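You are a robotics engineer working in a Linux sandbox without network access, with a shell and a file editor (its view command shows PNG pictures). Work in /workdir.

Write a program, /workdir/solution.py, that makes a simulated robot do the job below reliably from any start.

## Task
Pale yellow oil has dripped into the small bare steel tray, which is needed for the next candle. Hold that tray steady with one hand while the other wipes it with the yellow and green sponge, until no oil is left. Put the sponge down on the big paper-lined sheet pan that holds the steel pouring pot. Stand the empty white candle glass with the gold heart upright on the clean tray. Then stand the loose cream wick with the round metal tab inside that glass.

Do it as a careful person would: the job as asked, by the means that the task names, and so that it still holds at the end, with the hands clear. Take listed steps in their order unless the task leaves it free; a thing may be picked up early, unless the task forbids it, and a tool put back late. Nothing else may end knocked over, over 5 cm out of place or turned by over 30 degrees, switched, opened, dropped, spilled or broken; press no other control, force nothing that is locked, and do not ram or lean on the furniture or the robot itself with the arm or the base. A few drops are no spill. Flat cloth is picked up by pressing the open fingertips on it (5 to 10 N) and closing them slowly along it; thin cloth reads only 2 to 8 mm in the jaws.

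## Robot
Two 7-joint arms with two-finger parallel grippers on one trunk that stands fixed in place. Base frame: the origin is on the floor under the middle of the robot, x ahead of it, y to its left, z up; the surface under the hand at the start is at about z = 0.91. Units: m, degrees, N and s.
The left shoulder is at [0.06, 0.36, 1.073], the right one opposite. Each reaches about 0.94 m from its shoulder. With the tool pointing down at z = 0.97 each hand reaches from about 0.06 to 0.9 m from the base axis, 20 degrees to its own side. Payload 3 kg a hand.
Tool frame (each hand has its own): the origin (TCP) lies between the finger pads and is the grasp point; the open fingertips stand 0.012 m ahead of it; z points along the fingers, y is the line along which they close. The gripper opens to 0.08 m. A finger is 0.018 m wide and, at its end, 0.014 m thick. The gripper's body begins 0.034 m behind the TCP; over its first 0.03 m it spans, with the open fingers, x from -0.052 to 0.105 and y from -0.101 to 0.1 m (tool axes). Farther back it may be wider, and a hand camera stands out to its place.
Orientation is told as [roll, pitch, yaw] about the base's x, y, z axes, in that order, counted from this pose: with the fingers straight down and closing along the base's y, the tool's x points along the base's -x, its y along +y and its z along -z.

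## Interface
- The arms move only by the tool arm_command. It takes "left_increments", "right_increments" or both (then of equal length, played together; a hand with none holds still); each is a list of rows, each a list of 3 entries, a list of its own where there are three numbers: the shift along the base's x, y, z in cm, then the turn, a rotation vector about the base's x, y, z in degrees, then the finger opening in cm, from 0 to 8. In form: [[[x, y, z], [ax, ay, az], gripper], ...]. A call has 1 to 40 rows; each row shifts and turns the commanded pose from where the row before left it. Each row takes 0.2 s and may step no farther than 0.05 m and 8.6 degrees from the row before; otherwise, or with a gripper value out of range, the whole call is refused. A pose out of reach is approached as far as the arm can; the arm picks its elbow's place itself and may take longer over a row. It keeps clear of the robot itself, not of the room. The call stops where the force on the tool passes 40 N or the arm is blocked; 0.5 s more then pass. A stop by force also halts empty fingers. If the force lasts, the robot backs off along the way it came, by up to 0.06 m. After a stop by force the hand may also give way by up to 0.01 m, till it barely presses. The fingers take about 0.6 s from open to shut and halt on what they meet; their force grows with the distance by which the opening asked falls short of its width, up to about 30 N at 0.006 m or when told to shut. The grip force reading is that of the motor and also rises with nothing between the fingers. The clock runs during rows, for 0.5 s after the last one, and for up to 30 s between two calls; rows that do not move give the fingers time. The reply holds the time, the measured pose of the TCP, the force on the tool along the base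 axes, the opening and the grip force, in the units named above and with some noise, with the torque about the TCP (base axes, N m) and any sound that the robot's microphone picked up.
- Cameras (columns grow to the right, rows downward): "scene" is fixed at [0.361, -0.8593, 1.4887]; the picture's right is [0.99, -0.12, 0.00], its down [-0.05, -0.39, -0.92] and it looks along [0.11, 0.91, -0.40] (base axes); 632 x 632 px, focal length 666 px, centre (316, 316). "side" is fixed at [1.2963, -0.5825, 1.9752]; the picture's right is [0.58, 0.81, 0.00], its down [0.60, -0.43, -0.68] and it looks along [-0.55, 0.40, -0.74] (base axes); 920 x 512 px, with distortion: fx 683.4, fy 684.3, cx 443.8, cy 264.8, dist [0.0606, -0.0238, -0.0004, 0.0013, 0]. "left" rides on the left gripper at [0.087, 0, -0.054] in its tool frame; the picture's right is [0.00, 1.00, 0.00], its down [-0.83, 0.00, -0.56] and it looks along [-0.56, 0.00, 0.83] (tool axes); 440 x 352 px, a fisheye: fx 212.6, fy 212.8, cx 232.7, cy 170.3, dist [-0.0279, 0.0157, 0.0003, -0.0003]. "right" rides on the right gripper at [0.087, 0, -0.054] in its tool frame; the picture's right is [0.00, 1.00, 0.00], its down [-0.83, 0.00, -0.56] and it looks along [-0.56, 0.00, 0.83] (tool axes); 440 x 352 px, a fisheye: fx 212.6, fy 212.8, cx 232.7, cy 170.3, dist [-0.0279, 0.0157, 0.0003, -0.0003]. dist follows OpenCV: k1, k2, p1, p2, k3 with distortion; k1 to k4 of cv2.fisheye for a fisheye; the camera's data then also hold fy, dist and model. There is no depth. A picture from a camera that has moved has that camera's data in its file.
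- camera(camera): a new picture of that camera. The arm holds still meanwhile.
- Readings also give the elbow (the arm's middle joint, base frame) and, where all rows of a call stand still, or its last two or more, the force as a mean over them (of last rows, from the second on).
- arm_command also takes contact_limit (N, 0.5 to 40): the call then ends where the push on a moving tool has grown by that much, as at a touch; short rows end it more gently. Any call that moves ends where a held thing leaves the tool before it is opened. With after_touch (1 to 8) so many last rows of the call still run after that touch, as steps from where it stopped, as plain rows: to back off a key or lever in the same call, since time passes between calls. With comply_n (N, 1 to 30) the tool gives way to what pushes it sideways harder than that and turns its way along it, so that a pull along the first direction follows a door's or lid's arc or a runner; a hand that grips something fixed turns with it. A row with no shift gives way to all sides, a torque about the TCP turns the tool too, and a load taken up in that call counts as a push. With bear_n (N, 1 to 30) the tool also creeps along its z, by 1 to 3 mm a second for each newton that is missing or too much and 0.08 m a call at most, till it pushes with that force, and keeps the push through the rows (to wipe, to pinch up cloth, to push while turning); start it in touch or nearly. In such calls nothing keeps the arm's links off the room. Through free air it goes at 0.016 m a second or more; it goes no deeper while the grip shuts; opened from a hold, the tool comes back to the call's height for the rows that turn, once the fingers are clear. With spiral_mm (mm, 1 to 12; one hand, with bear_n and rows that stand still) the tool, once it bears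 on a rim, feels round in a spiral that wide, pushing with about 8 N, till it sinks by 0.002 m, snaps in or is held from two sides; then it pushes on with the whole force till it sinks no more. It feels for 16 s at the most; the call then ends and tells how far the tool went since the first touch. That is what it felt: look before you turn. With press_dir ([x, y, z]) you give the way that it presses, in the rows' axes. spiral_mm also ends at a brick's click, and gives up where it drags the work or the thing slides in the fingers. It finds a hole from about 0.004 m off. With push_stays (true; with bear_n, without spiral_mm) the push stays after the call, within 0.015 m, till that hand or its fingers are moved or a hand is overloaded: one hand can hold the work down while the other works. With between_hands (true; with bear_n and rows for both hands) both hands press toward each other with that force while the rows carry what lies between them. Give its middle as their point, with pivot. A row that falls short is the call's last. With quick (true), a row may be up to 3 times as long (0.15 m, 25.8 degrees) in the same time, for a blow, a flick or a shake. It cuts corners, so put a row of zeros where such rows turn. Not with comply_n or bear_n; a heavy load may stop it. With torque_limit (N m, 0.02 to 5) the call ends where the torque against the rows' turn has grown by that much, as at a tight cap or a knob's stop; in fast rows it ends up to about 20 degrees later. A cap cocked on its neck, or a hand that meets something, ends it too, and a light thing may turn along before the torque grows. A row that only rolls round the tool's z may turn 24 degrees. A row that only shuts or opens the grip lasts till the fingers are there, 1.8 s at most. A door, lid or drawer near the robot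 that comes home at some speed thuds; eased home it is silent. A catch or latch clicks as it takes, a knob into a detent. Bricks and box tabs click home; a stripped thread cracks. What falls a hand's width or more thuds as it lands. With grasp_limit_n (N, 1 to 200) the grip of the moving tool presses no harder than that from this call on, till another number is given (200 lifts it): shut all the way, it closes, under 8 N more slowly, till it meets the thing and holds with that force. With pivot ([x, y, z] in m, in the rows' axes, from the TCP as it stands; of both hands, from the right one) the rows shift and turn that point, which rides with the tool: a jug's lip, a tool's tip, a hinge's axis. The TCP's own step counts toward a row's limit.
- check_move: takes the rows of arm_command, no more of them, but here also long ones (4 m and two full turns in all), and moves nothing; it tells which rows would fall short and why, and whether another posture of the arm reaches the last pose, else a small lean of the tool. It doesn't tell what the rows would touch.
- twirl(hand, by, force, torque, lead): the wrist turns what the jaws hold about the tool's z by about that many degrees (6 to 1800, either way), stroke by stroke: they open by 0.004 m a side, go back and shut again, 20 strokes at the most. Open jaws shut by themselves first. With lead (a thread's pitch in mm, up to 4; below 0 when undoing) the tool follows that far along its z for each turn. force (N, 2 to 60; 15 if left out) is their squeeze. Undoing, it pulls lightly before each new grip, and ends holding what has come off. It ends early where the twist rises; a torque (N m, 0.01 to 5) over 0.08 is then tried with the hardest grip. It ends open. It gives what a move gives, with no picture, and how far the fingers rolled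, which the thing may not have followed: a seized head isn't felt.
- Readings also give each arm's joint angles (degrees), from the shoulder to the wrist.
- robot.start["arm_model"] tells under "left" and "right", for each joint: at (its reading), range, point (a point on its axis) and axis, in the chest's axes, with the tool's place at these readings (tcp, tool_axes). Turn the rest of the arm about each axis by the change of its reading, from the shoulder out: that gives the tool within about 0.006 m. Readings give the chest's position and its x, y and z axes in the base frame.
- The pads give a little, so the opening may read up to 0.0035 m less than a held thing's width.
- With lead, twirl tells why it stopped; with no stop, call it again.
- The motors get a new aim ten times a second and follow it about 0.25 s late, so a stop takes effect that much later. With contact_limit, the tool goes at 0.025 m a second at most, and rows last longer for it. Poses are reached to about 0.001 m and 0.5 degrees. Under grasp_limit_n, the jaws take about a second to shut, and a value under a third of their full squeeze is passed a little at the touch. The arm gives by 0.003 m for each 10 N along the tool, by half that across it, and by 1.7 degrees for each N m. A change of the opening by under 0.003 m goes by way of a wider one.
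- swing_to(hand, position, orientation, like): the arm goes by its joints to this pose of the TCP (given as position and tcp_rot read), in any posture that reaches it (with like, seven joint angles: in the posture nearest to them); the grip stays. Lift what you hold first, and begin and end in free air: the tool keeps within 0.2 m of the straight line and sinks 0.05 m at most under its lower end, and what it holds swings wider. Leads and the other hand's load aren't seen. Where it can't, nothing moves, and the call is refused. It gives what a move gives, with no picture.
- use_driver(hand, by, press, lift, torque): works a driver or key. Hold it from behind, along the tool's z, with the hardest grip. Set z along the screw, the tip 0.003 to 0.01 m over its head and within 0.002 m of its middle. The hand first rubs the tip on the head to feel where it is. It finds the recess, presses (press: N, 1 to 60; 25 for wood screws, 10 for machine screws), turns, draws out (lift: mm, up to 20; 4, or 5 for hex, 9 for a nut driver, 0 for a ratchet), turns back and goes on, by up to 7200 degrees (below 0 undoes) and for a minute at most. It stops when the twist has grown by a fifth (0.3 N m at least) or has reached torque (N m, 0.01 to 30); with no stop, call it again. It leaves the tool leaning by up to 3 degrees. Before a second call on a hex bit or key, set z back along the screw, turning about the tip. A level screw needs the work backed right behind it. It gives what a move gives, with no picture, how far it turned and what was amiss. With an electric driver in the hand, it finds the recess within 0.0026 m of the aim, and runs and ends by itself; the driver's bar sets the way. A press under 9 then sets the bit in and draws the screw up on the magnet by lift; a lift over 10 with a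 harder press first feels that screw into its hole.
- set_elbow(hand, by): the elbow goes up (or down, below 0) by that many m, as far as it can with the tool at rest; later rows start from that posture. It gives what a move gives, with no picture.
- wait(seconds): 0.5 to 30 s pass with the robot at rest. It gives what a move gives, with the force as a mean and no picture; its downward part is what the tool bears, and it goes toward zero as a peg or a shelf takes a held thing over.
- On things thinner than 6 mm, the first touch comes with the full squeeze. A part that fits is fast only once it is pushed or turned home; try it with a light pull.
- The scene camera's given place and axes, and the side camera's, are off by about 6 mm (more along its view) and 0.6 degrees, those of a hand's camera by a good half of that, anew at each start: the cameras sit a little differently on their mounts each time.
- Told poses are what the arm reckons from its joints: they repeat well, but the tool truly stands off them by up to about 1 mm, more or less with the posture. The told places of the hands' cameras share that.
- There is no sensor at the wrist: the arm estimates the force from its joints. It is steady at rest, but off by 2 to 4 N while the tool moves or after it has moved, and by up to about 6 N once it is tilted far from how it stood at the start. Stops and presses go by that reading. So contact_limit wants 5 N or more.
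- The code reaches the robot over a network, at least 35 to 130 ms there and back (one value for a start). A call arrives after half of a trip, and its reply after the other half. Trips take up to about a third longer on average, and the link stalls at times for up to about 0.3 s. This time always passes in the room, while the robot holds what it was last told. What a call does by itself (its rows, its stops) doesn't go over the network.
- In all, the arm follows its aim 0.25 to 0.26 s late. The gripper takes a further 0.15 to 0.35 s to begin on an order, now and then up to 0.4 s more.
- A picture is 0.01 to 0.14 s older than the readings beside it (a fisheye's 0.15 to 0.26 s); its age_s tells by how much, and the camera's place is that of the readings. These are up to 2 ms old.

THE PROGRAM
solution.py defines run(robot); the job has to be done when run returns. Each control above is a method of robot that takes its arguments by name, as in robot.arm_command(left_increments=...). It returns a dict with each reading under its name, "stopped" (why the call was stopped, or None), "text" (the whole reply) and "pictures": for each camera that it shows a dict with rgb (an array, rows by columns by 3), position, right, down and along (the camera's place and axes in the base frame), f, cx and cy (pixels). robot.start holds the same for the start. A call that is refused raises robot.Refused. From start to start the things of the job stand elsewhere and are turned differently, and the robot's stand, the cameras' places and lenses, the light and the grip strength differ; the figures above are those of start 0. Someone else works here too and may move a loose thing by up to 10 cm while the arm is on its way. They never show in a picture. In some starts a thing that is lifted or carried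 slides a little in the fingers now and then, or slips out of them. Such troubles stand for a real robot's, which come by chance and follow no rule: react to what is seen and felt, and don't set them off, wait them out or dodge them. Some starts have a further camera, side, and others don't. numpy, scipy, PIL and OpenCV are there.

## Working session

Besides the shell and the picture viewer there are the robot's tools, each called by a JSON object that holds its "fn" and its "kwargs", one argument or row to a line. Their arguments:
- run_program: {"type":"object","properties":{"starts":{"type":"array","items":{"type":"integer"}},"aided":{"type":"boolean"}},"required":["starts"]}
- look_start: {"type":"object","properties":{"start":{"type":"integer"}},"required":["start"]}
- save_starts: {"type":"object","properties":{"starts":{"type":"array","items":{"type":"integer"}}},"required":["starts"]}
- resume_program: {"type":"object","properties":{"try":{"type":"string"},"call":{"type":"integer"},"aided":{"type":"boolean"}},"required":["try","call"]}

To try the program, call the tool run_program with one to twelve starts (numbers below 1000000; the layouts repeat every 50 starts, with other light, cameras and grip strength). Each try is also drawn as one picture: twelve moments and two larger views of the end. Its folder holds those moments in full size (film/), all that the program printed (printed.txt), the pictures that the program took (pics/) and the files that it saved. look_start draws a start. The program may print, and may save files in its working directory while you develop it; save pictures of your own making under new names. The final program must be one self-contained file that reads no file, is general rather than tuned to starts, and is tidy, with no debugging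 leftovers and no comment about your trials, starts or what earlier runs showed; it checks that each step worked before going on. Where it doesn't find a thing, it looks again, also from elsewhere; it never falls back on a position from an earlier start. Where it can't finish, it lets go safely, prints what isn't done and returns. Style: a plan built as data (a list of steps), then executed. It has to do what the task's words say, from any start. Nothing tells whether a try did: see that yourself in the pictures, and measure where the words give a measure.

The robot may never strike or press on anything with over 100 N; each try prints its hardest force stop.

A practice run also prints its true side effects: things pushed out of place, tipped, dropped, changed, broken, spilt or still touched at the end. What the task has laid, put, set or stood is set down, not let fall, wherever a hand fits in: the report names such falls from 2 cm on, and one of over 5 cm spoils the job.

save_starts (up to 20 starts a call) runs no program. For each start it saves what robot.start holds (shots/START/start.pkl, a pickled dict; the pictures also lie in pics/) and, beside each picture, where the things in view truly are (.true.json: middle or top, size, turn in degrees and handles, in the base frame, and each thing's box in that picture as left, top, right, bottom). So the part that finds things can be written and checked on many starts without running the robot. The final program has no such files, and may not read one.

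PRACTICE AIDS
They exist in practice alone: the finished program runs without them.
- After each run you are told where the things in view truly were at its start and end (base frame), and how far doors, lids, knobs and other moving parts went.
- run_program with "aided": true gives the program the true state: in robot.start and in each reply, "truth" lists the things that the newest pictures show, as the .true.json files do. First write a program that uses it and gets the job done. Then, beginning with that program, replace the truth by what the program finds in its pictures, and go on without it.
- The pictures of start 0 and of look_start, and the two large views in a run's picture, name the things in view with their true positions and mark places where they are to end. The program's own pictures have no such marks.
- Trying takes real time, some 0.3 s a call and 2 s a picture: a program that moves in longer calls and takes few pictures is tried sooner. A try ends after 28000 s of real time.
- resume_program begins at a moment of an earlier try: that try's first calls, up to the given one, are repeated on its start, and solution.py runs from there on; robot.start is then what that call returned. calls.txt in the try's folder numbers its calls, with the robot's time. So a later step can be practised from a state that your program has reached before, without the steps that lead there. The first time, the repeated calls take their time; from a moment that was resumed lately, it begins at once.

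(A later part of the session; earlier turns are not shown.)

```bash
cd /workdir && wc -l src/*.py dev/*.py && cat build.sh && cat src/a_geometry.py
```

```text
   257 src/a_geometry.py
   305 src/b_view.py
   120 src/c_choices.py
   154 src/d_arms.py
   411 src/e_steps.py
   108 dev/base.py
     8 dev/brief.py
    21 dev/col.py
    63 dev/debug.py
    18 dev/e1.py
    33 dev/e2.py
    42 dev/e3.py
    34 dev/e4.py
    24 dev/e5.py
    20 dev/e6.py
    18 dev/e7.py
    19 dev/e8.py
    32 dev/fake.py
    17 dev/io_.py
    30 dev/kin.py
    37 dev/lib.py
    13 dev/mont.py
     9 dev/sub.py
    11 dev/t1.py
     9 dev/t2.py
    15 dev/t3.py
    25 dev/t4.py
    12 dev/t5.py
    10 dev/t6.py
     9 dev/t7.py
    14 dev/t8.py
    17 dev/t9.py
    50 dev/wplan.py
  1965 total
#!/bin/bash
cd /workdir
if [ "$1" = final ]; then cat src/[a-e]_*.py | grep -vE '^\s+find_[a-z_]+\.(fit|stain) = ' > solution.py; else cat src/[a-e]_*.py dev/debug.py $1 > solution.py; fi
python -c "import solution" && wc -l solution.py
"""Wipe the oil out of the steel tray, then stand the candle glass on it and the wick in the glass.

Lengths are in metres and angles in degrees. Things are found by laying their known shapes over the
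pictures of the hand cameras. The job is the list PLAN at the end of this file.
"""
import math
from collections import namedtuple

import cv2
import numpy as np
from scipy.spatial.transform import Rotation

# ---------------------------------------------------------------- sizes

TABLE_Z = 0.910
FLOOR_Z = 0.913                             # the paper in the pan, and the floor of the tray
WORK_AREA = (0.20, 1.04, -0.50, 0.46)       # where things are looked for: x from, to, y from, to
TRAY_HALF = np.array([0.100, 0.070])
TRAY_FLOOR_HALF = np.array([0.088, 0.059])
PAN_HALF = np.array([0.2275, 0.165])
PAPER_HALF = np.array([0.198, 0.138])
SPONGE_HALF = np.array([0.045, 0.030])
SPONGE_HEIGHT = 0.032
GLASS_RADIUS, GLASS_HEIGHT, GLASS_FOOT = 0.040, 0.087, 0.014
WICK_LENGTH, TAB_RADIUS = 0.149, 0.0095
WICK_BOW = np.polyfit([0, 0.026, 0.046, 0.066, 0.086, 0.106, 0.126, 0.149],
                      [0, 0.0052, 0.0099, 0.014, 0.0159, 0.0145, 0.0105, 0.0044], 5)

HANDS = ('left', 'right')
SIDE = {'left': 1, 'right': -1}
OTHER = {'left': 'right', 'right': 'left'}
SHOULDER = {hand: np.array([0.06, 0.36 * SIDE[hand], 1.073]) for hand in HANDS}
UPPER_ARM, FOREARM = 0.327, 0.393
UP = np.array([0.0, 0.0, 1.0])
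FINGERS_DOWN = np.diag([-1.0, 1.0, -1.0])


# ---------------------------------------------------------------- geometry

def heading(yaw):
    """The level unit vector(s) at this yaw."""
    yaw = np.radians(yaw)
    return np.stack([np.cos(yaw), np.sin(yaw), 0 * yaw], -1)


def bearing(vector):
    return math.degrees(math.atan2(vector[1], vector[0]))


def wrap(angle, period=360):
    return (angle + period / 2) % period - period / 2


def length(vector):
    return float(np.linalg.norm(vector))


def unit(vectors):
    return vectors / (np.linalg.norm(vectors, axis=-1, keepdims=True) + 1e-12)


def turned(rotation_vector):
    return Rotation.from_rotvec(rotation_vector, degrees=True).as_matrix()


def at_height(point, z):
    return np.array([point[0], point[1], z])


def placed(flat, points):
    """Points (u, v, z) of a thing that lies at flat = (x, y, yaw); flat may be a stack of such."""
    flat, points = np.asarray(flat, float)[..., None, :], np.asarray(points, float)
    cos, sin = np.cos(np.radians(flat[..., 2])), np.sin(np.radians(flat[..., 2]))
    u, v, z = points.T
    return np.stack([flat[..., 0] + cos * u - sin * v, flat[..., 1] + sin * u + cos * v, z + 0 * cos], -1)


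def outline(half, z, step=0.008):
    """Points along the sides of a rectangle."""
    us, vs = (np.linspace(-h, h, int(2 * h / step) + 2)[1:-1] for h in half)
    return np.array([[u, s * half[1], z] for u in us for s in (-1, 1)]
                    + [[s * half[0], v, z] for v in vs for s in (-1, 1)])


def filled(half, z, step=0.012):
    """Points all over a rectangle."""
    us, vs = (np.linspace(-h, h, int(2 * h / step) + 2) for h in half)
    return np.array([[u, v, z] for u in us for v in vs])


def grid(area, step):
    """The (x, y) of a raster over the area, with x along the rows."""
    return np.stack(np.meshgrid(np.arange(area[0], area[1], step), np.arange(area[2], area[3], step),
                                indexing='ij'), -1)


def raised(points, z):
    return np.concatenate([points[..., :2], np.full(points.shape[:-1] + (1,), z)], -1)


def around(point, reach):
    return (point[0] - reach, point[0] + reach, point[1] - reach, point[1] + reach)


def maximise(score, start, spread, rounds=7, count=120):
    """Cross-entropy search. score rates a stack of candidates; returns the best one and its score."""
    random = np.random.default_rng(0)
    best, spread = np.array(start, float), np.array(spread, float)
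    for _ in range(rounds):
        candidates = best + spread * random.standard_normal((count, len(best)))
        candidates[0] = best
        scores = score(candidates)
        order = np.argsort(-scores)
        best = candidates[order[0]]
        spread = 0.75 * candidates[order[:max(8, count // 20)]].std(0) + 0.25 * spread
    return best, float(scores[order[0]])


class Pose:
    """A pose of a tool. The yaw isn't wrapped, so it also tells which way round the wrist is wound."""

    def __init__(self, position, yaw=0.0, pitch=0.0, roll=0.0):
        self.position = np.array(position, float)
        self.angles = np.array([yaw, pitch, roll], float)
        self.axes = Rotation.from_euler('xyz', [roll, pitch, yaw], degrees=True).as_matrix() @ FINGERS_DOWN

    @classmethod
    def from_axes(cls, position, axes, near_yaw):
        roll, pitch, yaw = Rotation.from_matrix(axes @ FINGERS_DOWN).as_euler('xyz', degrees=True)
        return cls(position, near_yaw + wrap(yaw - near_yaw), pitch, roll)

    def at(self, position):
        return Pose(position, *self.angles)

    def shifted(self, shift):
        return self.at(self.position + shift)

    def at_height(self, z):
        return self.at(at_height(self.position, z))

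    def backed(self, distance):
        return self.shifted(-distance * self.axes[:, 2])


Frame = namedtuple('Frame', 'position axes')


def relative(frame, base):
    """The frame as seen from the base."""
    return Frame((frame.position - base.position) @ base.axes, base.axes.T @ frame.axes)


def carried(frame, base):
    """Where a frame that rides on the base is in the room."""
    return Frame(base.position + base.axes @ frame.position, base.axes @ frame.axes)


def wick_shape(along):
    """Points of the wick in its own frame: the origin is the tab, z stands on the tab, the wick bows toward x."""
    along = np.asarray(along, float)
    return np.stack([np.polyval(WICK_BOW, along), 0 * along, along], -1)


def wick_point(wick, along):
    return wick.position + wick.axes @ wick_shape(along)


def wick_direction(wick, along):
    """The direction, toward the tip, of the nearly straight half of the wick that holds this point."""
    start, end = (0.01, 0.066) if along < WICK_LENGTH / 2 else (0.086, WICK_LENGTH)
    return unit(wick_point(wick, end) - wick_point(wick, start))


def lean_of(wick):
    return math.degrees(math.acos(min(wick.axes[2, 2], 1)))


def lying_wicks(flats, bow):
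    """The frames of wicks that rest on the tab's edge and the tip, bowed to the left (1) or the right (-1).

    flats holds the (x, y, yaw) of their middles.
    """
    along = unit(heading(flats[:, 2]) - 0.052 * UP)
    across = bow * heading(flats[:, 2] + 90)
    tabs = raised(flats[:, :2] - WICK_LENGTH / 2 * along[:, :2], FLOOR_Z + TAB_RADIUS - 0.001)
    return Frame(tabs, np.stack([across, np.cross(along, across), along], -1))


# ---------------------------------------------------------------- the robot's shape and reach

GRIPPER_BALLS = np.array(
    [[0, y, z, r] for y in np.linspace(-0.078, 0.078, 7) for z, r in ((-0.058, 0.025), (-0.08, 0.03))]
    + [[-0.038, 0, -0.053, 0.02], [-0.038, 0, -0.072, 0.02], [0.094, 0, -0.064, 0.02], [0.06, 0, -0.085, 0.012],
       [0, 0.05, -0.125, 0.035], [0, -0.05, -0.125, 0.035]]
    + [[0, 0, z, 0.05] for z in (-0.125, -0.17, -0.215, -0.26)])


def finger_balls(opening):
    return np.array([[0, s * (opening / 2 + out), z, r] for s in (-1, 1)
                     for out, z, r in ((0.007, 0.003, 0.010), (0.012, -0.009, 0.011), (0.017, -0.022, 0.013))])


def balls_on(pose, balls):
    return np.c_[pose.position + balls[:, :3] @ pose.axes.T, balls[:, 3]]


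def wrist_and_elbow(hand, pose):
    shoulder, along = SHOULDER[hand], pose.axes[:, 2]
    flange, elbow = pose.position - 0.207 * along, shoulder + UPPER_ARM * UP
    for _ in range(3):
        wrist = flange + 0.088 * unit(elbow - flange - along * ((elbow - flange) @ along))
        span, line = min(length(wrist - shoulder), UPPER_ARM + FOREARM), unit(wrist - shoulder)
        ahead = (UPPER_ARM ** 2 - FOREARM ** 2 + span ** 2) / (2 * span)
        elbow = shoulder + ahead * line + math.sqrt(max(UPPER_ARM ** 2 - ahead ** 2, 0)) * unit(UP - line * line[2])
    return wrist, elbow


def spare_reach(hand, pose):
    """How much farther the arm could stretch; below 0 the pose is out of reach."""
    return UPPER_ARM + FOREARM - 0.006 - length(wrist_and_elbow(hand, pose)[0] - SHOULDER[hand])


def within_reach(hand, pose):
    """The pose, drawn toward the shoulder as far as the arm needs."""
    lack = max(0.01 - spare_reach(hand, pose), 0)
    return pose.shifted(1.1 * lack * heading(bearing(SHOULDER[hand] - pose.position)))


def arm_balls(hand, pose, opening):
    """Balls (x, y, z, radius) that fill the fingers, the hand and the forearm."""
    local = np.vstack([GRIPPER_BALLS, finger_balls(opening)])
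    wrist, elbow = wrist_and_elbow(hand, pose)
    forearm = [[*(wrist + t * (elbow - wrist)), 0.075] for t in (0, 0.15, 0.3, 0.5)]
    return np.vstack([balls_on(pose, local), forearm])


def gap_between(balls, others):
    apart = np.linalg.norm(balls[:, None, :3] - others[None, :, :3], axis=-1)
    return float((apart - balls[:, None, 3] - others[None, :, 3]).min())


def gap_to_posts(balls, posts):
    """The least gap between the balls and upright cylinders (x, y, radius, top)."""
    gaps = [np.hypot(np.maximum(np.hypot(balls[:, 0] - x, balls[:, 1] - y) - radius, 0),
                     np.maximum(balls[:, 2] - top, 0)) - balls[:, 3] for x, y, radius, top in posts]
    return float(np.min(gaps)) if gaps else 1.0


def easy_yaw(hand, point):
    """The yaw in the middle of the wrist's range at this place."""
    return bearing(point - SHOULDER[hand]) - 45 * SIDE[hand]


def wrist_yaw(hand, point, yaw):
    """This yaw as the wrist can take it at that place, or None."""
    turn = wrap(yaw - easy_yaw(hand, point))
    return easy_yaw(hand, point) + turn if abs(turn) < 140 else None
```

```bash
cd /workdir && cat src/d_arms.py src/e_steps.py
```

```text
# ---------------------------------------------------------------- moving and looking

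SAFE_Z = 1.08
PARK = {hand: Pose([0.38, 0.50 * SIDE[hand], 1.22], -45 * SIDE[hand]) for hand in HANDS}
SPONGE_BALLS = np.array([[x * 0.95 - 0.003, y, 0.01 + x * 0.31, 0.022]
                         for x in (-0.032, 0, 0.032) for y in (-0.015, 0.015)])


class Trouble(Exception):
    """A step didn't work. The message tells what was seen or felt."""


def steps_along(start, path, step):
    """The poses, one for each row, that lead from the start through the path."""
    poses = [start]
    for goal in path:
        last = poses[-1]
        shift, turn = goal.position - last.position, goal.angles - last.angles
        turning = math.hypot(abs(turn[0]) + abs(turn[2]), turn[1])
        count = math.ceil(max(length(shift) / step, turning / 8.4) - 0.02)
        poses += [Pose(last.position + shift * k / count, *(last.angles + turn * k / count))
                  for k in range(1, count + 1)]
    return poses


class Arms:
    """Both arms, moved through poses in the base frame."""

    def __init__(self, robot):
        self.robot, self.readings = robot, robot.start
        self.white = {hand: white_of(robot.start['pictures'][hand]) for hand in HANDS}
        self.opening = {hand: 0.08 for hand in HANDS}
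        self.load = {hand: None for hand in HANDS}
        self.taken_at = {}      # for each hand: the pose in which it took its load
        self.lost_at = {}       # for each thing that has slipped out: where the hand was

    def pose(self, hand):
        roll, pitch, yaw = self.readings[hand + '_tcp_rot']
        joints = self.readings[hand + '_joint angles']
        wound = SIDE[hand] * (joints[6] - joints[0] - joints[2])
        return Pose(self.readings[hand + '_position'], wound + wrap(yaw - wound), pitch, roll)

    def width(self, hand):
        return self.readings[hand + '_grip_width']

    def holds(self, hand, thing):
        """Whether the jaws read as they do with this thing between them."""
        width = self.width(hand)
        if thing == 'sponge':
            return self.readings[hand + '_finger_force'] > 2.5 and width < 0.06
        return 0.003 < width < 0.009 if thing == 'glass' else 0.0005 < width < 0.004

    def view(self, hand, picture):
        """The picture without the robot's own parts, unless the wick is held in front of them."""
        if 'wick' in self.load.values():
            return View(picture, self.white[hand])
        own = finger_balls(self.width(hand))
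        own = np.vstack([own, SPONGE_BALLS]) if self.load[hand] == 'sponge' else own
        other = arm_balls(OTHER[hand], self.pose(OTHER[hand]), self.width(OTHER[hand]))
        return View(picture, self.white[hand], np.vstack([balls_on(self.pose(hand), own), other]))

    def look(self, hand):
        return self.view(hand, self.robot.camera(camera=hand)['pictures'][hand])

    def _play(self, tracks, rest, **options):
        """Plays one list of poses for each hand, then so many rows at rest. Returns why it stopped, or None."""
        count = max(len(track) for track in tracks.values()) - 1 + rest
        rows = {}
        for hand, track in tracks.items():
            track = track + [track[-1]] * (count + 1 - len(track))
            rows[hand + '_increments'] = [
                [(100 * (b.position - a.position)).tolist(),
                 Rotation.from_matrix(b.axes @ a.axes.T).as_rotvec(degrees=True).tolist(), 100 * self.opening[hand]]
                for a, b in zip(track, track[1:])]
        for first in range(0, count, 40):
            self.readings = self.robot.arm_command(**{key: part[first:first + 40] for key, part in rows.items()},
                                                   **options)
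            for hand, thing in self.load.items():
                if thing and not self.holds(hand, thing):
                    self.load[hand], self.lost_at[thing] = None, self.pose(hand).position
                    raise Trouble(f'the {thing} has left the {hand} hand')
            if self.readings['stopped']:
                return self.readings['stopped']
        return None

    def _follow(self, tracks, rest, **options):
        stopped = self._play(tracks, rest, **options)
        if stopped:
            raise Trouble(f'a move was stopped: {stopped}')
        for hand, track in tracks.items():
            if length(self.pose(hand).position - track[-1].position) > 0.02:
                raise Trouble(f'the {hand} hand fell short of its goal')

    def go(self, hand, *path, step=0.04, rest=1, **options):
        self._follow({hand: steps_along(self.pose(hand), path, step)}, rest, **options)

    def feel(self, hand, goal, force=6):
        """Goes slowly toward the goal, and tells whether it touched something on the way."""
        return bool(self._play({hand: steps_along(self.pose(hand), [goal], 0.004)}, 0, contact_limit=force))

    def set_opening(self, hand, opening, rest=1):
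        self.opening[hand] = opening
        self._play({hand: [self.pose(hand)]}, rest)

    def closes_on(self, hand, thing, opening=0.0):
        """Closes the jaws and tells whether they have the thing. If not, they open again."""
        before = self.opening[hand]
        self.set_opening(hand, opening, 2)
        if not self.holds(hand, thing):
            self.set_opening(hand, before, 2)
            return False
        self.load[hand], self.taken_at[hand] = thing, self.pose(hand)
        return True

    def seize(self, hand, thing, opening=0.0):
        if not self.closes_on(hand, thing, opening):
            raise Trouble(f"the {hand} hand didn't close on the {thing}")

    def release(self, hand, *openings):
        self.load[hand] = None
        for opening in openings:
            self.set_opening(hand, opening)

    def route(self, hand, goal, height=SAFE_Z):
        """A path to the goal that does its long way and its turning above the things on the table."""
        start = self.pose(hand)
        if length(goal.position[:2] - start.position[:2]) < 0.03 and length(goal.angles - start.angles) < 20:
            return [goal]
        lifted = [pose.at_height(height) for pose in (start, goal) if pose.position[2] < height - 0.005]
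        return [within_reach(hand, pose) for pose in lifted] + [goal]

    def travel(self, hand, goal, other_goal=None, height=SAFE_Z, step=0.04):
        """Takes the hand to the goal. The other one goes to its own goal, or out of the way, and starts first."""
        other = OTHER[hand]
        own = steps_along(self.pose(hand), self.route(hand, goal, height), step)
        first = steps_along(self.pose(other), self.route(other, other_goal or PARK[other], height), 0.04)
        balls = [[arm_balls(h, pose, self.opening[h]) for pose in track] for h, track in ((hand, own), (other, first))]

        def gap(row, other_row):
            return gap_between(balls[0][np.clip(row, 0, len(own) - 1)], balls[1][min(other_row, len(first) - 1)])

        wanted = min(0.05, gap(0, 0), gap(len(own), len(first))) - 0.005
        delay = next((delay for delay in range(0, len(first), 2)
                      if all(gap(row - delay, row) > wanted for row in range(len(own) + delay))), len(first))
        self._follow({hand: own[:1] * delay + own, other: first}, 1)

    def rise(self):
        """Lifts the empty hands straight up from whatever they are at."""
        low = [hand for hand in HANDS if self.load[hand] is None and self.pose(hand).position[2] < 1.02]
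        if low:
            self._play({hand: steps_along(self.pose(hand), [within_reach(hand, self.pose(hand).at_height(1.04))], 0.02)
                        for hand in low}, 0)


# ---------------------------------------------------------------- what is known, and looking again

class Job:
    """The arms, and where each thing was last seen."""

    def __init__(self, robot):
        self.arms = Arms(robot)
        self.pan = self.tray = self.oil = self.sponge = self.glass = self.wick = None
        self.pan_views = []
        self.wipe = None            # the Wipe that was chosen
        self.sponge_home = None     # where the sponge was first taken from
        self.held_wick = None       # the wick's frame as seen from the hand that has it

    def sponge_hand(self):
        return next((hand for hand in HANDS if self.arms.load[hand] == 'sponge'), None)

    def find_wick(self, views, area):
        rims = [rim_balls(self.pan, PAN_HALF - 0.011, TABLE_Z + 0.017, 0.02),
                rim_balls(self.tray, TRAY_HALF - 0.004, TABLE_Z + 0.008, 0.008)]
        return find_lying_wick(views, area, np.vstack(rims))


def lookouts(hand, near):
    """Poses to look from: over the place where the thing was last seen, then over the whole work area."""
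    spots = [(0.44, 0.2 * SIDE[hand]), (0.66, 0.15 * SIDE[hand]), (0.66, -0.1 * SIDE[hand]), (0.44, -0.1 * SIDE[hand])]
    spots = spots if near is None else [near[:2]] + sorted(spots, key=lambda spot: length(near[:2] - spot))
    return [within_reach(hand, Pose([max(x - 0.02, 0.36), y, z], -turn * SIDE[hand], 5))
            for z, turn in ((1.15, 10), (1.09, 50)) for x, y in spots]


def search(job, hand, what, find, near=None):
    """Looks from one place after another until find sees the thing."""
    for pose in lookouts(hand, near):
        job.arms.travel(hand, pose)
        found = find([job.arms.look(hand)], WORK_AREA)
        if found is not None:
            return found
    raise Trouble(f"the {what} can't be seen")


def close_in(job, hand, what, find, thing, grip, hover):
    """Hovers over the grip and looks again, until the thing lies where the hand expects it. Returns where."""
    if thing is None or what in job.arms.lost_at:
        thing = search(job, hand, what, find, job.arms.lost_at.get(what, job.pan))
        job.arms.lost_at.pop(what, None)
    for _ in range(5):
        expected = grip(thing)
        job.arms.travel(hand, within_reach(hand, expected.shifted(hover * UP)), height=1.04)
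        thing = find([job.arms.look(hand)], around(expected.position, 0.2))
        if thing is None:
            thing = search(job, hand, what, find, expected.position)
        elif (length(grip(thing).position - expected.position) < 0.02
              and abs(wrap(grip(thing).angles[0] - expected.angles[0], 180)) < 15):
            return thing
    raise Trouble(f"the {what} doesn't stay in one place")


# ---------------------------------------------------------------- the steps

def survey(job):
    arms = job.arms
    views = [arms.view(hand, arms.robot.start['pictures'][hand]) for hand in HANDS]
    job.pan, job.tray = find_pan(views), find_tray(views)
    if job.pan is None:
        job.pan = search(job, 'right', 'sheet pan', find_pan)
    if job.tray is None:
        job.tray = search(job, 'left', 'tray', find_tray)
    over_tray = Pose([max(job.tray[0] - 0.04, 0.36), job.tray[1] + 0.06, 1.16], -15)
    over_pan = Pose([job.pan[0] - 0.07, min(job.pan[1] - 0.04, job.tray[1] - 0.24), 1.13], 10)
    arms.travel('left', over_tray, within_reach('right', over_pan))
    close = [arms.look(hand) for hand in HANDS]
    job.pan_views = close[1:]
    job.glass = find_glass(close[1:], around(job.pan, 0.26))
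    job.wick = job.find_wick(close[1:], around(job.pan, 0.26))
    job.sponge = find_sponge(close + views)
    tray = find_tray(close[:1], around(job.tray, 0.25))
    job.tray = job.tray if tray is None else tray
    job.oil = find_oil(close[:1] + views, job.tray)[0]
    if not len(job.oil):
        job.tray, job.oil = search(job, 'left', 'oil', find_oily_tray, job.tray)


def find_oily_tray(views, area):
    tray = find_tray(views, area)
    oil = () if tray is None else find_oil(views, tray)[0]
    return (tray, oil) if len(oil) else None


def pick_up_sponge(job, hand, next_yaw=None):
    arms = job.arms
    if job.sponge_hand() == OTHER[hand]:
        lay_sponge(job, OTHER[hand], sponge_grip(OTHER[hand], job.sponge_home))
    if job.sponge_hand() == hand:
        return
    arms.opening[hand] = 0.08
    job.sponge = close_in(job, hand, 'sponge', find_sponge, job.sponge,
                          lambda sponge: sponge_grip(hand, sponge, next_yaw), 0.1)
    job.sponge_home = job.sponge if job.sponge_home is None else job.sponge_home
    yaw = arms.pose(hand).angles[0]
    grip = Pose(at_height(job.sponge, SPONGE_GRIP_Z), yaw + wrap(job.sponge[2] - yaw, 180), SPONGE_PITCH)
    arms.go(hand, grip.shifted(0.026 * UP), rest=0)
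    if arms.feel(hand, grip, 7) and arms.pose(hand).position[2] > SPONGE_GRIP_Z + 0.006:
        raise Trouble('the fingers met something on their way round the sponge')
    arms.seize(hand, 'sponge', SPONGE_SQUEEZED)
    arms.go(hand, within_reach(hand, grip.shifted(0.05 * UP)), step=0.025, rest=0)


def lay_sponge(job, hand, rest):
    arms = job.arms
    arms.travel(hand, within_reach(hand, rest.shifted(0.025 * UP)), height=1.04)
    arms.feel(hand, rest.at_height(SPONGE_GRIP_Z - 0.002), 5)
    job.sponge = np.r_[arms.pose(hand).position[:2], rest.angles[0]]
    arms.release(hand, 0.049, 0.057, 0.074)
    arms.go(hand, arms.pose(hand).backed(0.03), within_reach(hand, rest.shifted(0.1 * UP)), step=0.018)


def take_sponge(job):
    job.wipe = choose_wipe(job.tray, job.oil, job.sponge_hand())
    pick_up_sponge(job, job.wipe.hand, job.wipe.yaw)


def waiting_pose(job):
    """Where the sponge waits beside the tray, far enough off not to be mirrored in it."""
    hand = job.wipe.hand
    return Pose([np.clip(job.tray[0], 0.42, 0.48), job.tray[1] + 0.29 * SIDE[hand], 1.04], job.wipe.yaw, SPONGE_PITCH)


def inspect_tray(job):
    """The holding hand looks into the tray from two heights. Tells whether the tray lay where it was expected."""
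    arms, hand, hold = job.arms, OTHER[job.wipe.hand], job.wipe.hold
    inward = 0.05 * unit(at_height(job.tray, HOLD_Z) - hold.position)
    poses = [hold.shifted(0.17 * UP + inward), hold.shifted(0.09 * UP)]
    views, known = [], job.tray
    for pose in sorted(poses, key=lambda pose: length(pose.position - arms.pose(hand).position)):
        arms.travel(hand, pose, waiting_pose(job), height=1.01)
        views.append(arms.look(hand))
    tray = find_tray(views, around(known, 0.26))
    last = find_tray(views[-1:], around(known, 0.26))
    if tray is None or last is None or length(last[:2] - tray[:2]) > 0.012:
        tray = search(job, hand, 'tray', find_tray, known) if last is None else last
        views = [arms.look(hand)]
    job.tray = np.r_[tray[:2], known[2] + wrap(tray[2] - known[2], 180)]
    oil, judged = find_oil(views, job.tray)
    if judged < 0.85:
        arms.travel(hand, hold.shifted(0.12 * UP - inward), waiting_pose(job))
        oil, judged = find_oil(views + [arms.look(hand)], job.tray)
    return oil, judged, length(job.tray[:2] - known[:2]) < 0.02 and abs(job.tray[2] - known[2]) < 10


def hold_tray(job):
    arms, hand = job.arms, OTHER[job.wipe.hand]
    arms.opening[hand] = HOLD_OPENING
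    for _ in range(3):
        oil, _, in_place = inspect_tray(job)
        job.oil = oil if len(oil) else job.oil
        job.wipe = choose_wipe(job.tray, job.oil, job.wipe.hand)
        if job.wipe.hand == hand:
            raise Trouble('as the tray lies now, the hands have to change parts')
        if in_place:
            break
    hold = job.wipe.hold
    arms.travel(hand, hold.shifted(0.018 * UP), waiting_pose(job), height=0.98)
    if not arms.feel(hand, hold.shifted(-0.007 * UP), 5) or arms.pose(hand).position[2] > HOLD_Z + 0.006:
        raise Trouble("the fingers didn't come down on the tray's floor")
    arms.go(hand, rest=6, bear_n=12, push_stays=True, press_dir=[0, 0, -1])


def wipe_tray(job):
    arms, wipe = job.arms, job.wipe
    poses = [Pose(point, wipe.yaw, SPONGE_PITCH)
             for point in placed(job.tray, raised(wipe_strokes(wipe), SPONGE_GRIP_Z))]
    outward = 0.04 * unit(at_height(poses[0].position - wipe.hold.position, 0))
    job.sponge = np.r_[poses[0].position[:2], wipe.yaw]
    arms.go(wipe.hand, poses[0].shifted(outward + 0.05 * UP), poses[0].shifted(0.02 * UP), step=0.03, rest=0)
    arms.feel(wipe.hand, poses[0].shifted(-0.003 * UP), 5)
    bear = dict(bear_n=6, press_dir=[0, 0, -1])
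    arms.go(wipe.hand, rest=5, **bear)
    for part in (poses[1:9], poses[9:]):
        z = max(arms.pose(wipe.hand).position[2], SPONGE_GRIP_Z - 0.002)
        arms.go(wipe.hand, *(pose.at_height(z) for pose in part), step=0.014, rest=0, **bear)
    arms.go(wipe.hand, poses[-1].shifted(0.03 * UP), poses[-1].shifted(outward + 0.06 * UP), step=0.03, rest=0)


def check_tray_clean(job):
    oil, judged, _ = inspect_tray(job)
    if len(oil):
        job.oil = oil
        raise Trouble('oil is still to be seen in the tray')
    if judged < 0.7:
        raise Trouble("glare hides too much of the tray's floor")


def put_sponge_on_pan(job):
    arms = job.arms
    posts = [] if job.glass is None else [glass_post(job.glass)]
    for hand in (job.sponge_hand() or 'right', 'right'):
        rest = sponge_rest(hand, job.pan_views, job.pan, job.wick, posts)
        if rest is not None:
            break
    else:
        arms.travel('right', lookouts('right', job.pan - [0.08, 0.08, 0])[0], height=1.04)
        job.pan_views = [arms.look('right')]
        raise Trouble('no bare paper is to be seen for the sponge')
    pick_up_sponge(job, hand, rest.angles[0])
    job.sponge = np.r_[rest.position[:2], rest.angles[0]]
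    arms.travel(hand, within_reach(hand, rest.shifted(0.12 * UP)), height=1.04)
    view = arms.look(hand)
    under = placed(job.sponge, filled(SPONGE_HALF - 0.004, FLOOR_Z, 0.003))[None]
    if (view.read(view.paper, under) < -0.5).mean() > 0.02:
        job.pan_views = job.pan_views + [view, view]
        raise Trouble('something lies where the sponge was to go')
    lay_sponge(job, hand, rest)


def check_sponge_on_pan(job):
    hand = min(HANDS, key=lambda hand: length(job.arms.pose(hand).position[:2] - job.sponge[:2]))
    sponge = find_sponge([job.arms.look(hand)], around(job.sponge, 0.2))
    job.sponge = search(job, 'right', 'sponge', find_sponge, job.sponge) if sponge is None else sponge
    if not lies_within(placed(job.sponge, outline(SPONGE_HALF, 0)), job.pan, PAPER_HALF + 0.012):
        raise Trouble("the sponge doesn't lie on the pan's paper")


def lies_within(points, flat, half):
    offsets = np.atleast_2d(points)[:, :2] - flat[:2]
    return all((np.abs(offsets @ heading(flat[2] + 90 * k)[:2]) <= half[k]).all() for k in (0, 1))


def take_glass(job):
    arms = job.arms
    if arms.load['right'] == 'glass':
        return
    arms.opening['right'] = 0.034
    job.glass = close_in(job, 'right', 'glass', find_glass, job.glass, glass_grip, 0.09)
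    grip = glass_grip(job.glass)
    arms.go('right', grip.shifted(0.036 * UP), rest=0)
    if arms.feel('right', grip) and arms.pose('right').position[2] > GLASS_GRIP_Z + 0.005:
        raise Trouble("the fingers met something on their way round the glass's wall")
    arms.seize('right', 'glass')
    arms.go('right', grip.shifted(0.042 * UP), step=0.014, rest=0)


def watch_tray(job):
    """The left hand looks at the tray from beside it. Tells whether the tray lay where it was expected."""
    arms, known = job.arms, job.tray
    for aside, yaw in ((0, -80), (-0.08, -62), (0.14, -104)):
        pose = Pose([max(known[0] - 0.02 + aside, 0.3), known[1] + 0.32, 1.16], yaw, -12)
        arms.go('left', *arms.route('left', pose))
        tray = find_tray([arms.look('left')], around(known, 0.28))
        if tray is not None:
            if length(tray[:2] - known[:2]) < 0.015 and abs(wrap(tray[2] - known[2], 180)) < 8:
                return True
            job.tray = tray
            return False
    raise Trouble("the tray can't be seen")


def stand_glass_on_tray(job):
    """The glass is carried low, and is first drawn back from its neighbours in the pan."""
    arms = job.arms
    start = arms.pose('right')
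    if start.position[0] > job.pan[0] - 0.1:
        arms.go('right', start.shifted([-0.09, 0, 0]), step=0.02, rest=0)
    for _ in range(3):
        place = glass_grip(job.tray)
        arms.go('right', place.shifted(0.042 * UP), step=0.02)
        if watch_tray(job):
            break
    arms.go('right', place.shifted(0.022 * UP), step=0.014, rest=0)
    if not arms.feel('right', place.shifted(-0.008 * UP)):
        raise Trouble("the glass didn't meet the tray")
    job.glass = job.tray[:2]
    arms.release('right', 0.009, 0.034)
    arms.go('right', place.shifted(0.04 * UP), place.shifted(0.11 * UP), step=0.02)


def check_glass_on_tray(job):
    glass = find_glass([job.arms.look('right')], around(job.glass, 0.15))
    job.glass = search(job, 'right', 'glass', find_glass, job.glass) if glass is None else glass
    watch_tray(job)
    if not lies_within(job.glass, job.tray, TRAY_FLOOR_HALF - GLASS_RADIUS + 0.008):
        raise Trouble("the glass doesn't stand on the tray's floor")


def take_wick(job):
    arms = job.arms
    if 'wick' in arms.load.values():
        return
    arms.opening['right'] = 0.024
    job.wick = close_in(job, 'right', 'wick', job.find_wick, job.wick, wick_grip, 0.11)
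    grip = wick_grip(job.wick)
    arms.go('right', grip.shifted(0.016 * UP), step=0.03, rest=0)
    if arms.feel('right', grip.shifted(-0.008 * UP), 5) and arms.pose('right').position[2] > WICK_GRIP_Z + 0.005:
        raise Trouble('the hand met something on its way down to the wick')
    floor = arms.pose('right').position[2]
    arms.go('right', grip.at_height(floor + 0.0015), rest=0)
    arms.seize('right', 'wick')
    job.held_wick = relative(job.wick, grip.shifted(0.0015 * UP))
    arms.go('right', within_reach('right', grip.shifted(0.05 * UP)), step=0.017, rest=0)


def hand_wick_over(job):
    """The left hand looks at the offered wick from two sides, then takes it by the tip."""
    arms = job.arms
    if arms.load['left'] == 'wick':
        return
    offer = offering_pose(job.held_wick)
    ready = tip_grip(carried(job.held_wick, offer)).backed(0.05)
    aside = 0.05 * ready.axes[:, 1]
    arms.opening['left'] = 0.04
    arms.travel('right', offer, ready.backed(0.05).shifted(0.03 * UP), height=1.04, step=0.03)
    views = []
    for pose in (ready.shifted(aside), ready.shifted(-aside)):
        arms.go('left', pose, step=0.035)
        views.append(arms.look('left'))
    wick = carried(job.held_wick, arms.pose('right'))
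    seen_wick, fit = refit_wick(views, wick, WICK_LOW_GRIP, [0.002, 0.003, 0.004], [7, 2, 6])
    if fit > 0.3 and length(wick_point(seen_wick, WICK_TIP_GRIP) - wick_point(wick, WICK_TIP_GRIP)) > 0.006:
        wick = seen_wick
    for miss in (0, 0.011, -0.011):
        grip = tip_grip(wick).shifted(miss * wick.axes[:, 1])
        arms.go('left', grip.backed(0.04), grip, step=0.016)
        if arms.closes_on('left', 'wick'):
            break
    else:
        raise Trouble("the left hand didn't get hold of the wick's tip")
    job.held_wick = relative(wick, tip_grip(wick))
    arms.release('right', 0.03)
    arms.go('right', arms.pose('right').backed(0.05), step=0.017, rest=0)


def hang_wick(job, height):
    """Hangs the wick with its tab at this height over the glass's middle, and corrects what the picture shows."""
    arms = job.arms
    for _ in range(4):
        arms.go('left', standing_pose(job.held_wick, at_height(job.glass, height)), step=0.018)
        view, hand = arms.look('left'), arms.pose('left')
        expected = carried(job.held_wick, hand)
        wick, fit = refit_wick([view], expected, WICK_TIP_GRIP, [0.003, 0.003, 0.003], [5, 3, 5])
        if fit > 0.35:
            tab = wick_point(expected, WICK_TIP_GRIP) - wick.axes @ wick_shape(WICK_TIP_GRIP)
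            job.held_wick = relative(Frame(tab, wick.axes), hand)
        glass = find_glass([view], around(job.glass, 0.14))
        if glass is None:
            raise Trouble("the glass can't be seen under the wick")
        job.glass, moved = glass, length(glass - job.glass)
        if moved < 0.012 and lean_of(carried(job.held_wick, hand)) < 3:
            return


def stand_wick_in_glass(job):
    arms = job.arms
    above, floor = FLOOR_Z + GLASS_HEIGHT + 0.025, FLOOR_Z + GLASS_FOOT + 0.001
    arms.travel('left', standing_pose(job.held_wick, at_height(job.glass, above) - [0, 0.08, 0]), step=0.025)
    hang_wick(job, above)
    hang_wick(job, floor + 0.018)
    pose = standing_pose(job.held_wick, at_height(job.glass, floor))
    if not arms.feel('left', pose.shifted(-0.012 * UP), 5):
        raise Trouble("the wick's tab didn't meet the glass's floor")
    arms.go('left', arms.pose('left').shifted(0.001 * UP), rest=0)
    wick = carried(job.held_wick, arms.pose('left'))
    job.wick = Frame(at_height(wick.position, floor), wick.axes)
    arms.release('left', 0.005, 0.012, 0.045)
    arms.go('left', arms.pose('left').backed(0.05), step=0.015, rest=4)


def check_wick_in_glass(job):
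    wick, fit = refit_wick([job.arms.look('left')], job.wick, 0, [0.004, 0.004, 0.003], [4, 4, 10])
    if fit < 0.35 or lean_of(wick) > 12:
        raise Trouble("the wick isn't seen standing in the glass")


def clear_hands(job):
    job.arms.travel('left', PARK['left'], height=1.13)


# ---------------------------------------------------------------- the plan

Stage = namedtuple('Stage', 'aim steps tries')

PLAN = [
    Stage('find the things', [survey], 2),
    Stage('wipe the oil out of the tray', [take_sponge, hold_tray, wipe_tray, check_tray_clean], 2),
    Stage('put the sponge down on the sheet pan', [put_sponge_on_pan, check_sponge_on_pan], 3),
    Stage('stand the glass on the tray', [take_glass, stand_glass_on_tray, check_glass_on_tray], 2),
    Stage('stand the wick in the glass', [take_wick, hand_wick_over, stand_wick_in_glass, check_wick_in_glass], 2),
    Stage('take the hands away', [clear_hands], 1),
]


def carry_out(job, stage):
    """Runs the stage's steps in order, from the first again after any trouble. Tells whether they all worked."""
    for _ in range(stage.tries):
        try:
            for step in stage.steps:
                step(job)
            return True
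        except (Trouble, job.arms.robot.Refused) as trouble:
            print(f'{stage.aim}: {trouble}')
            job.arms.rise()
    return False


def run(robot):
    job = Job(robot)
    for number, stage in enumerate(PLAN):
        if not carry_out(job, stage):
            print('Not done:', '; '.join(later.aim for later in PLAN[number:]))
            return
    print('Done.')
```

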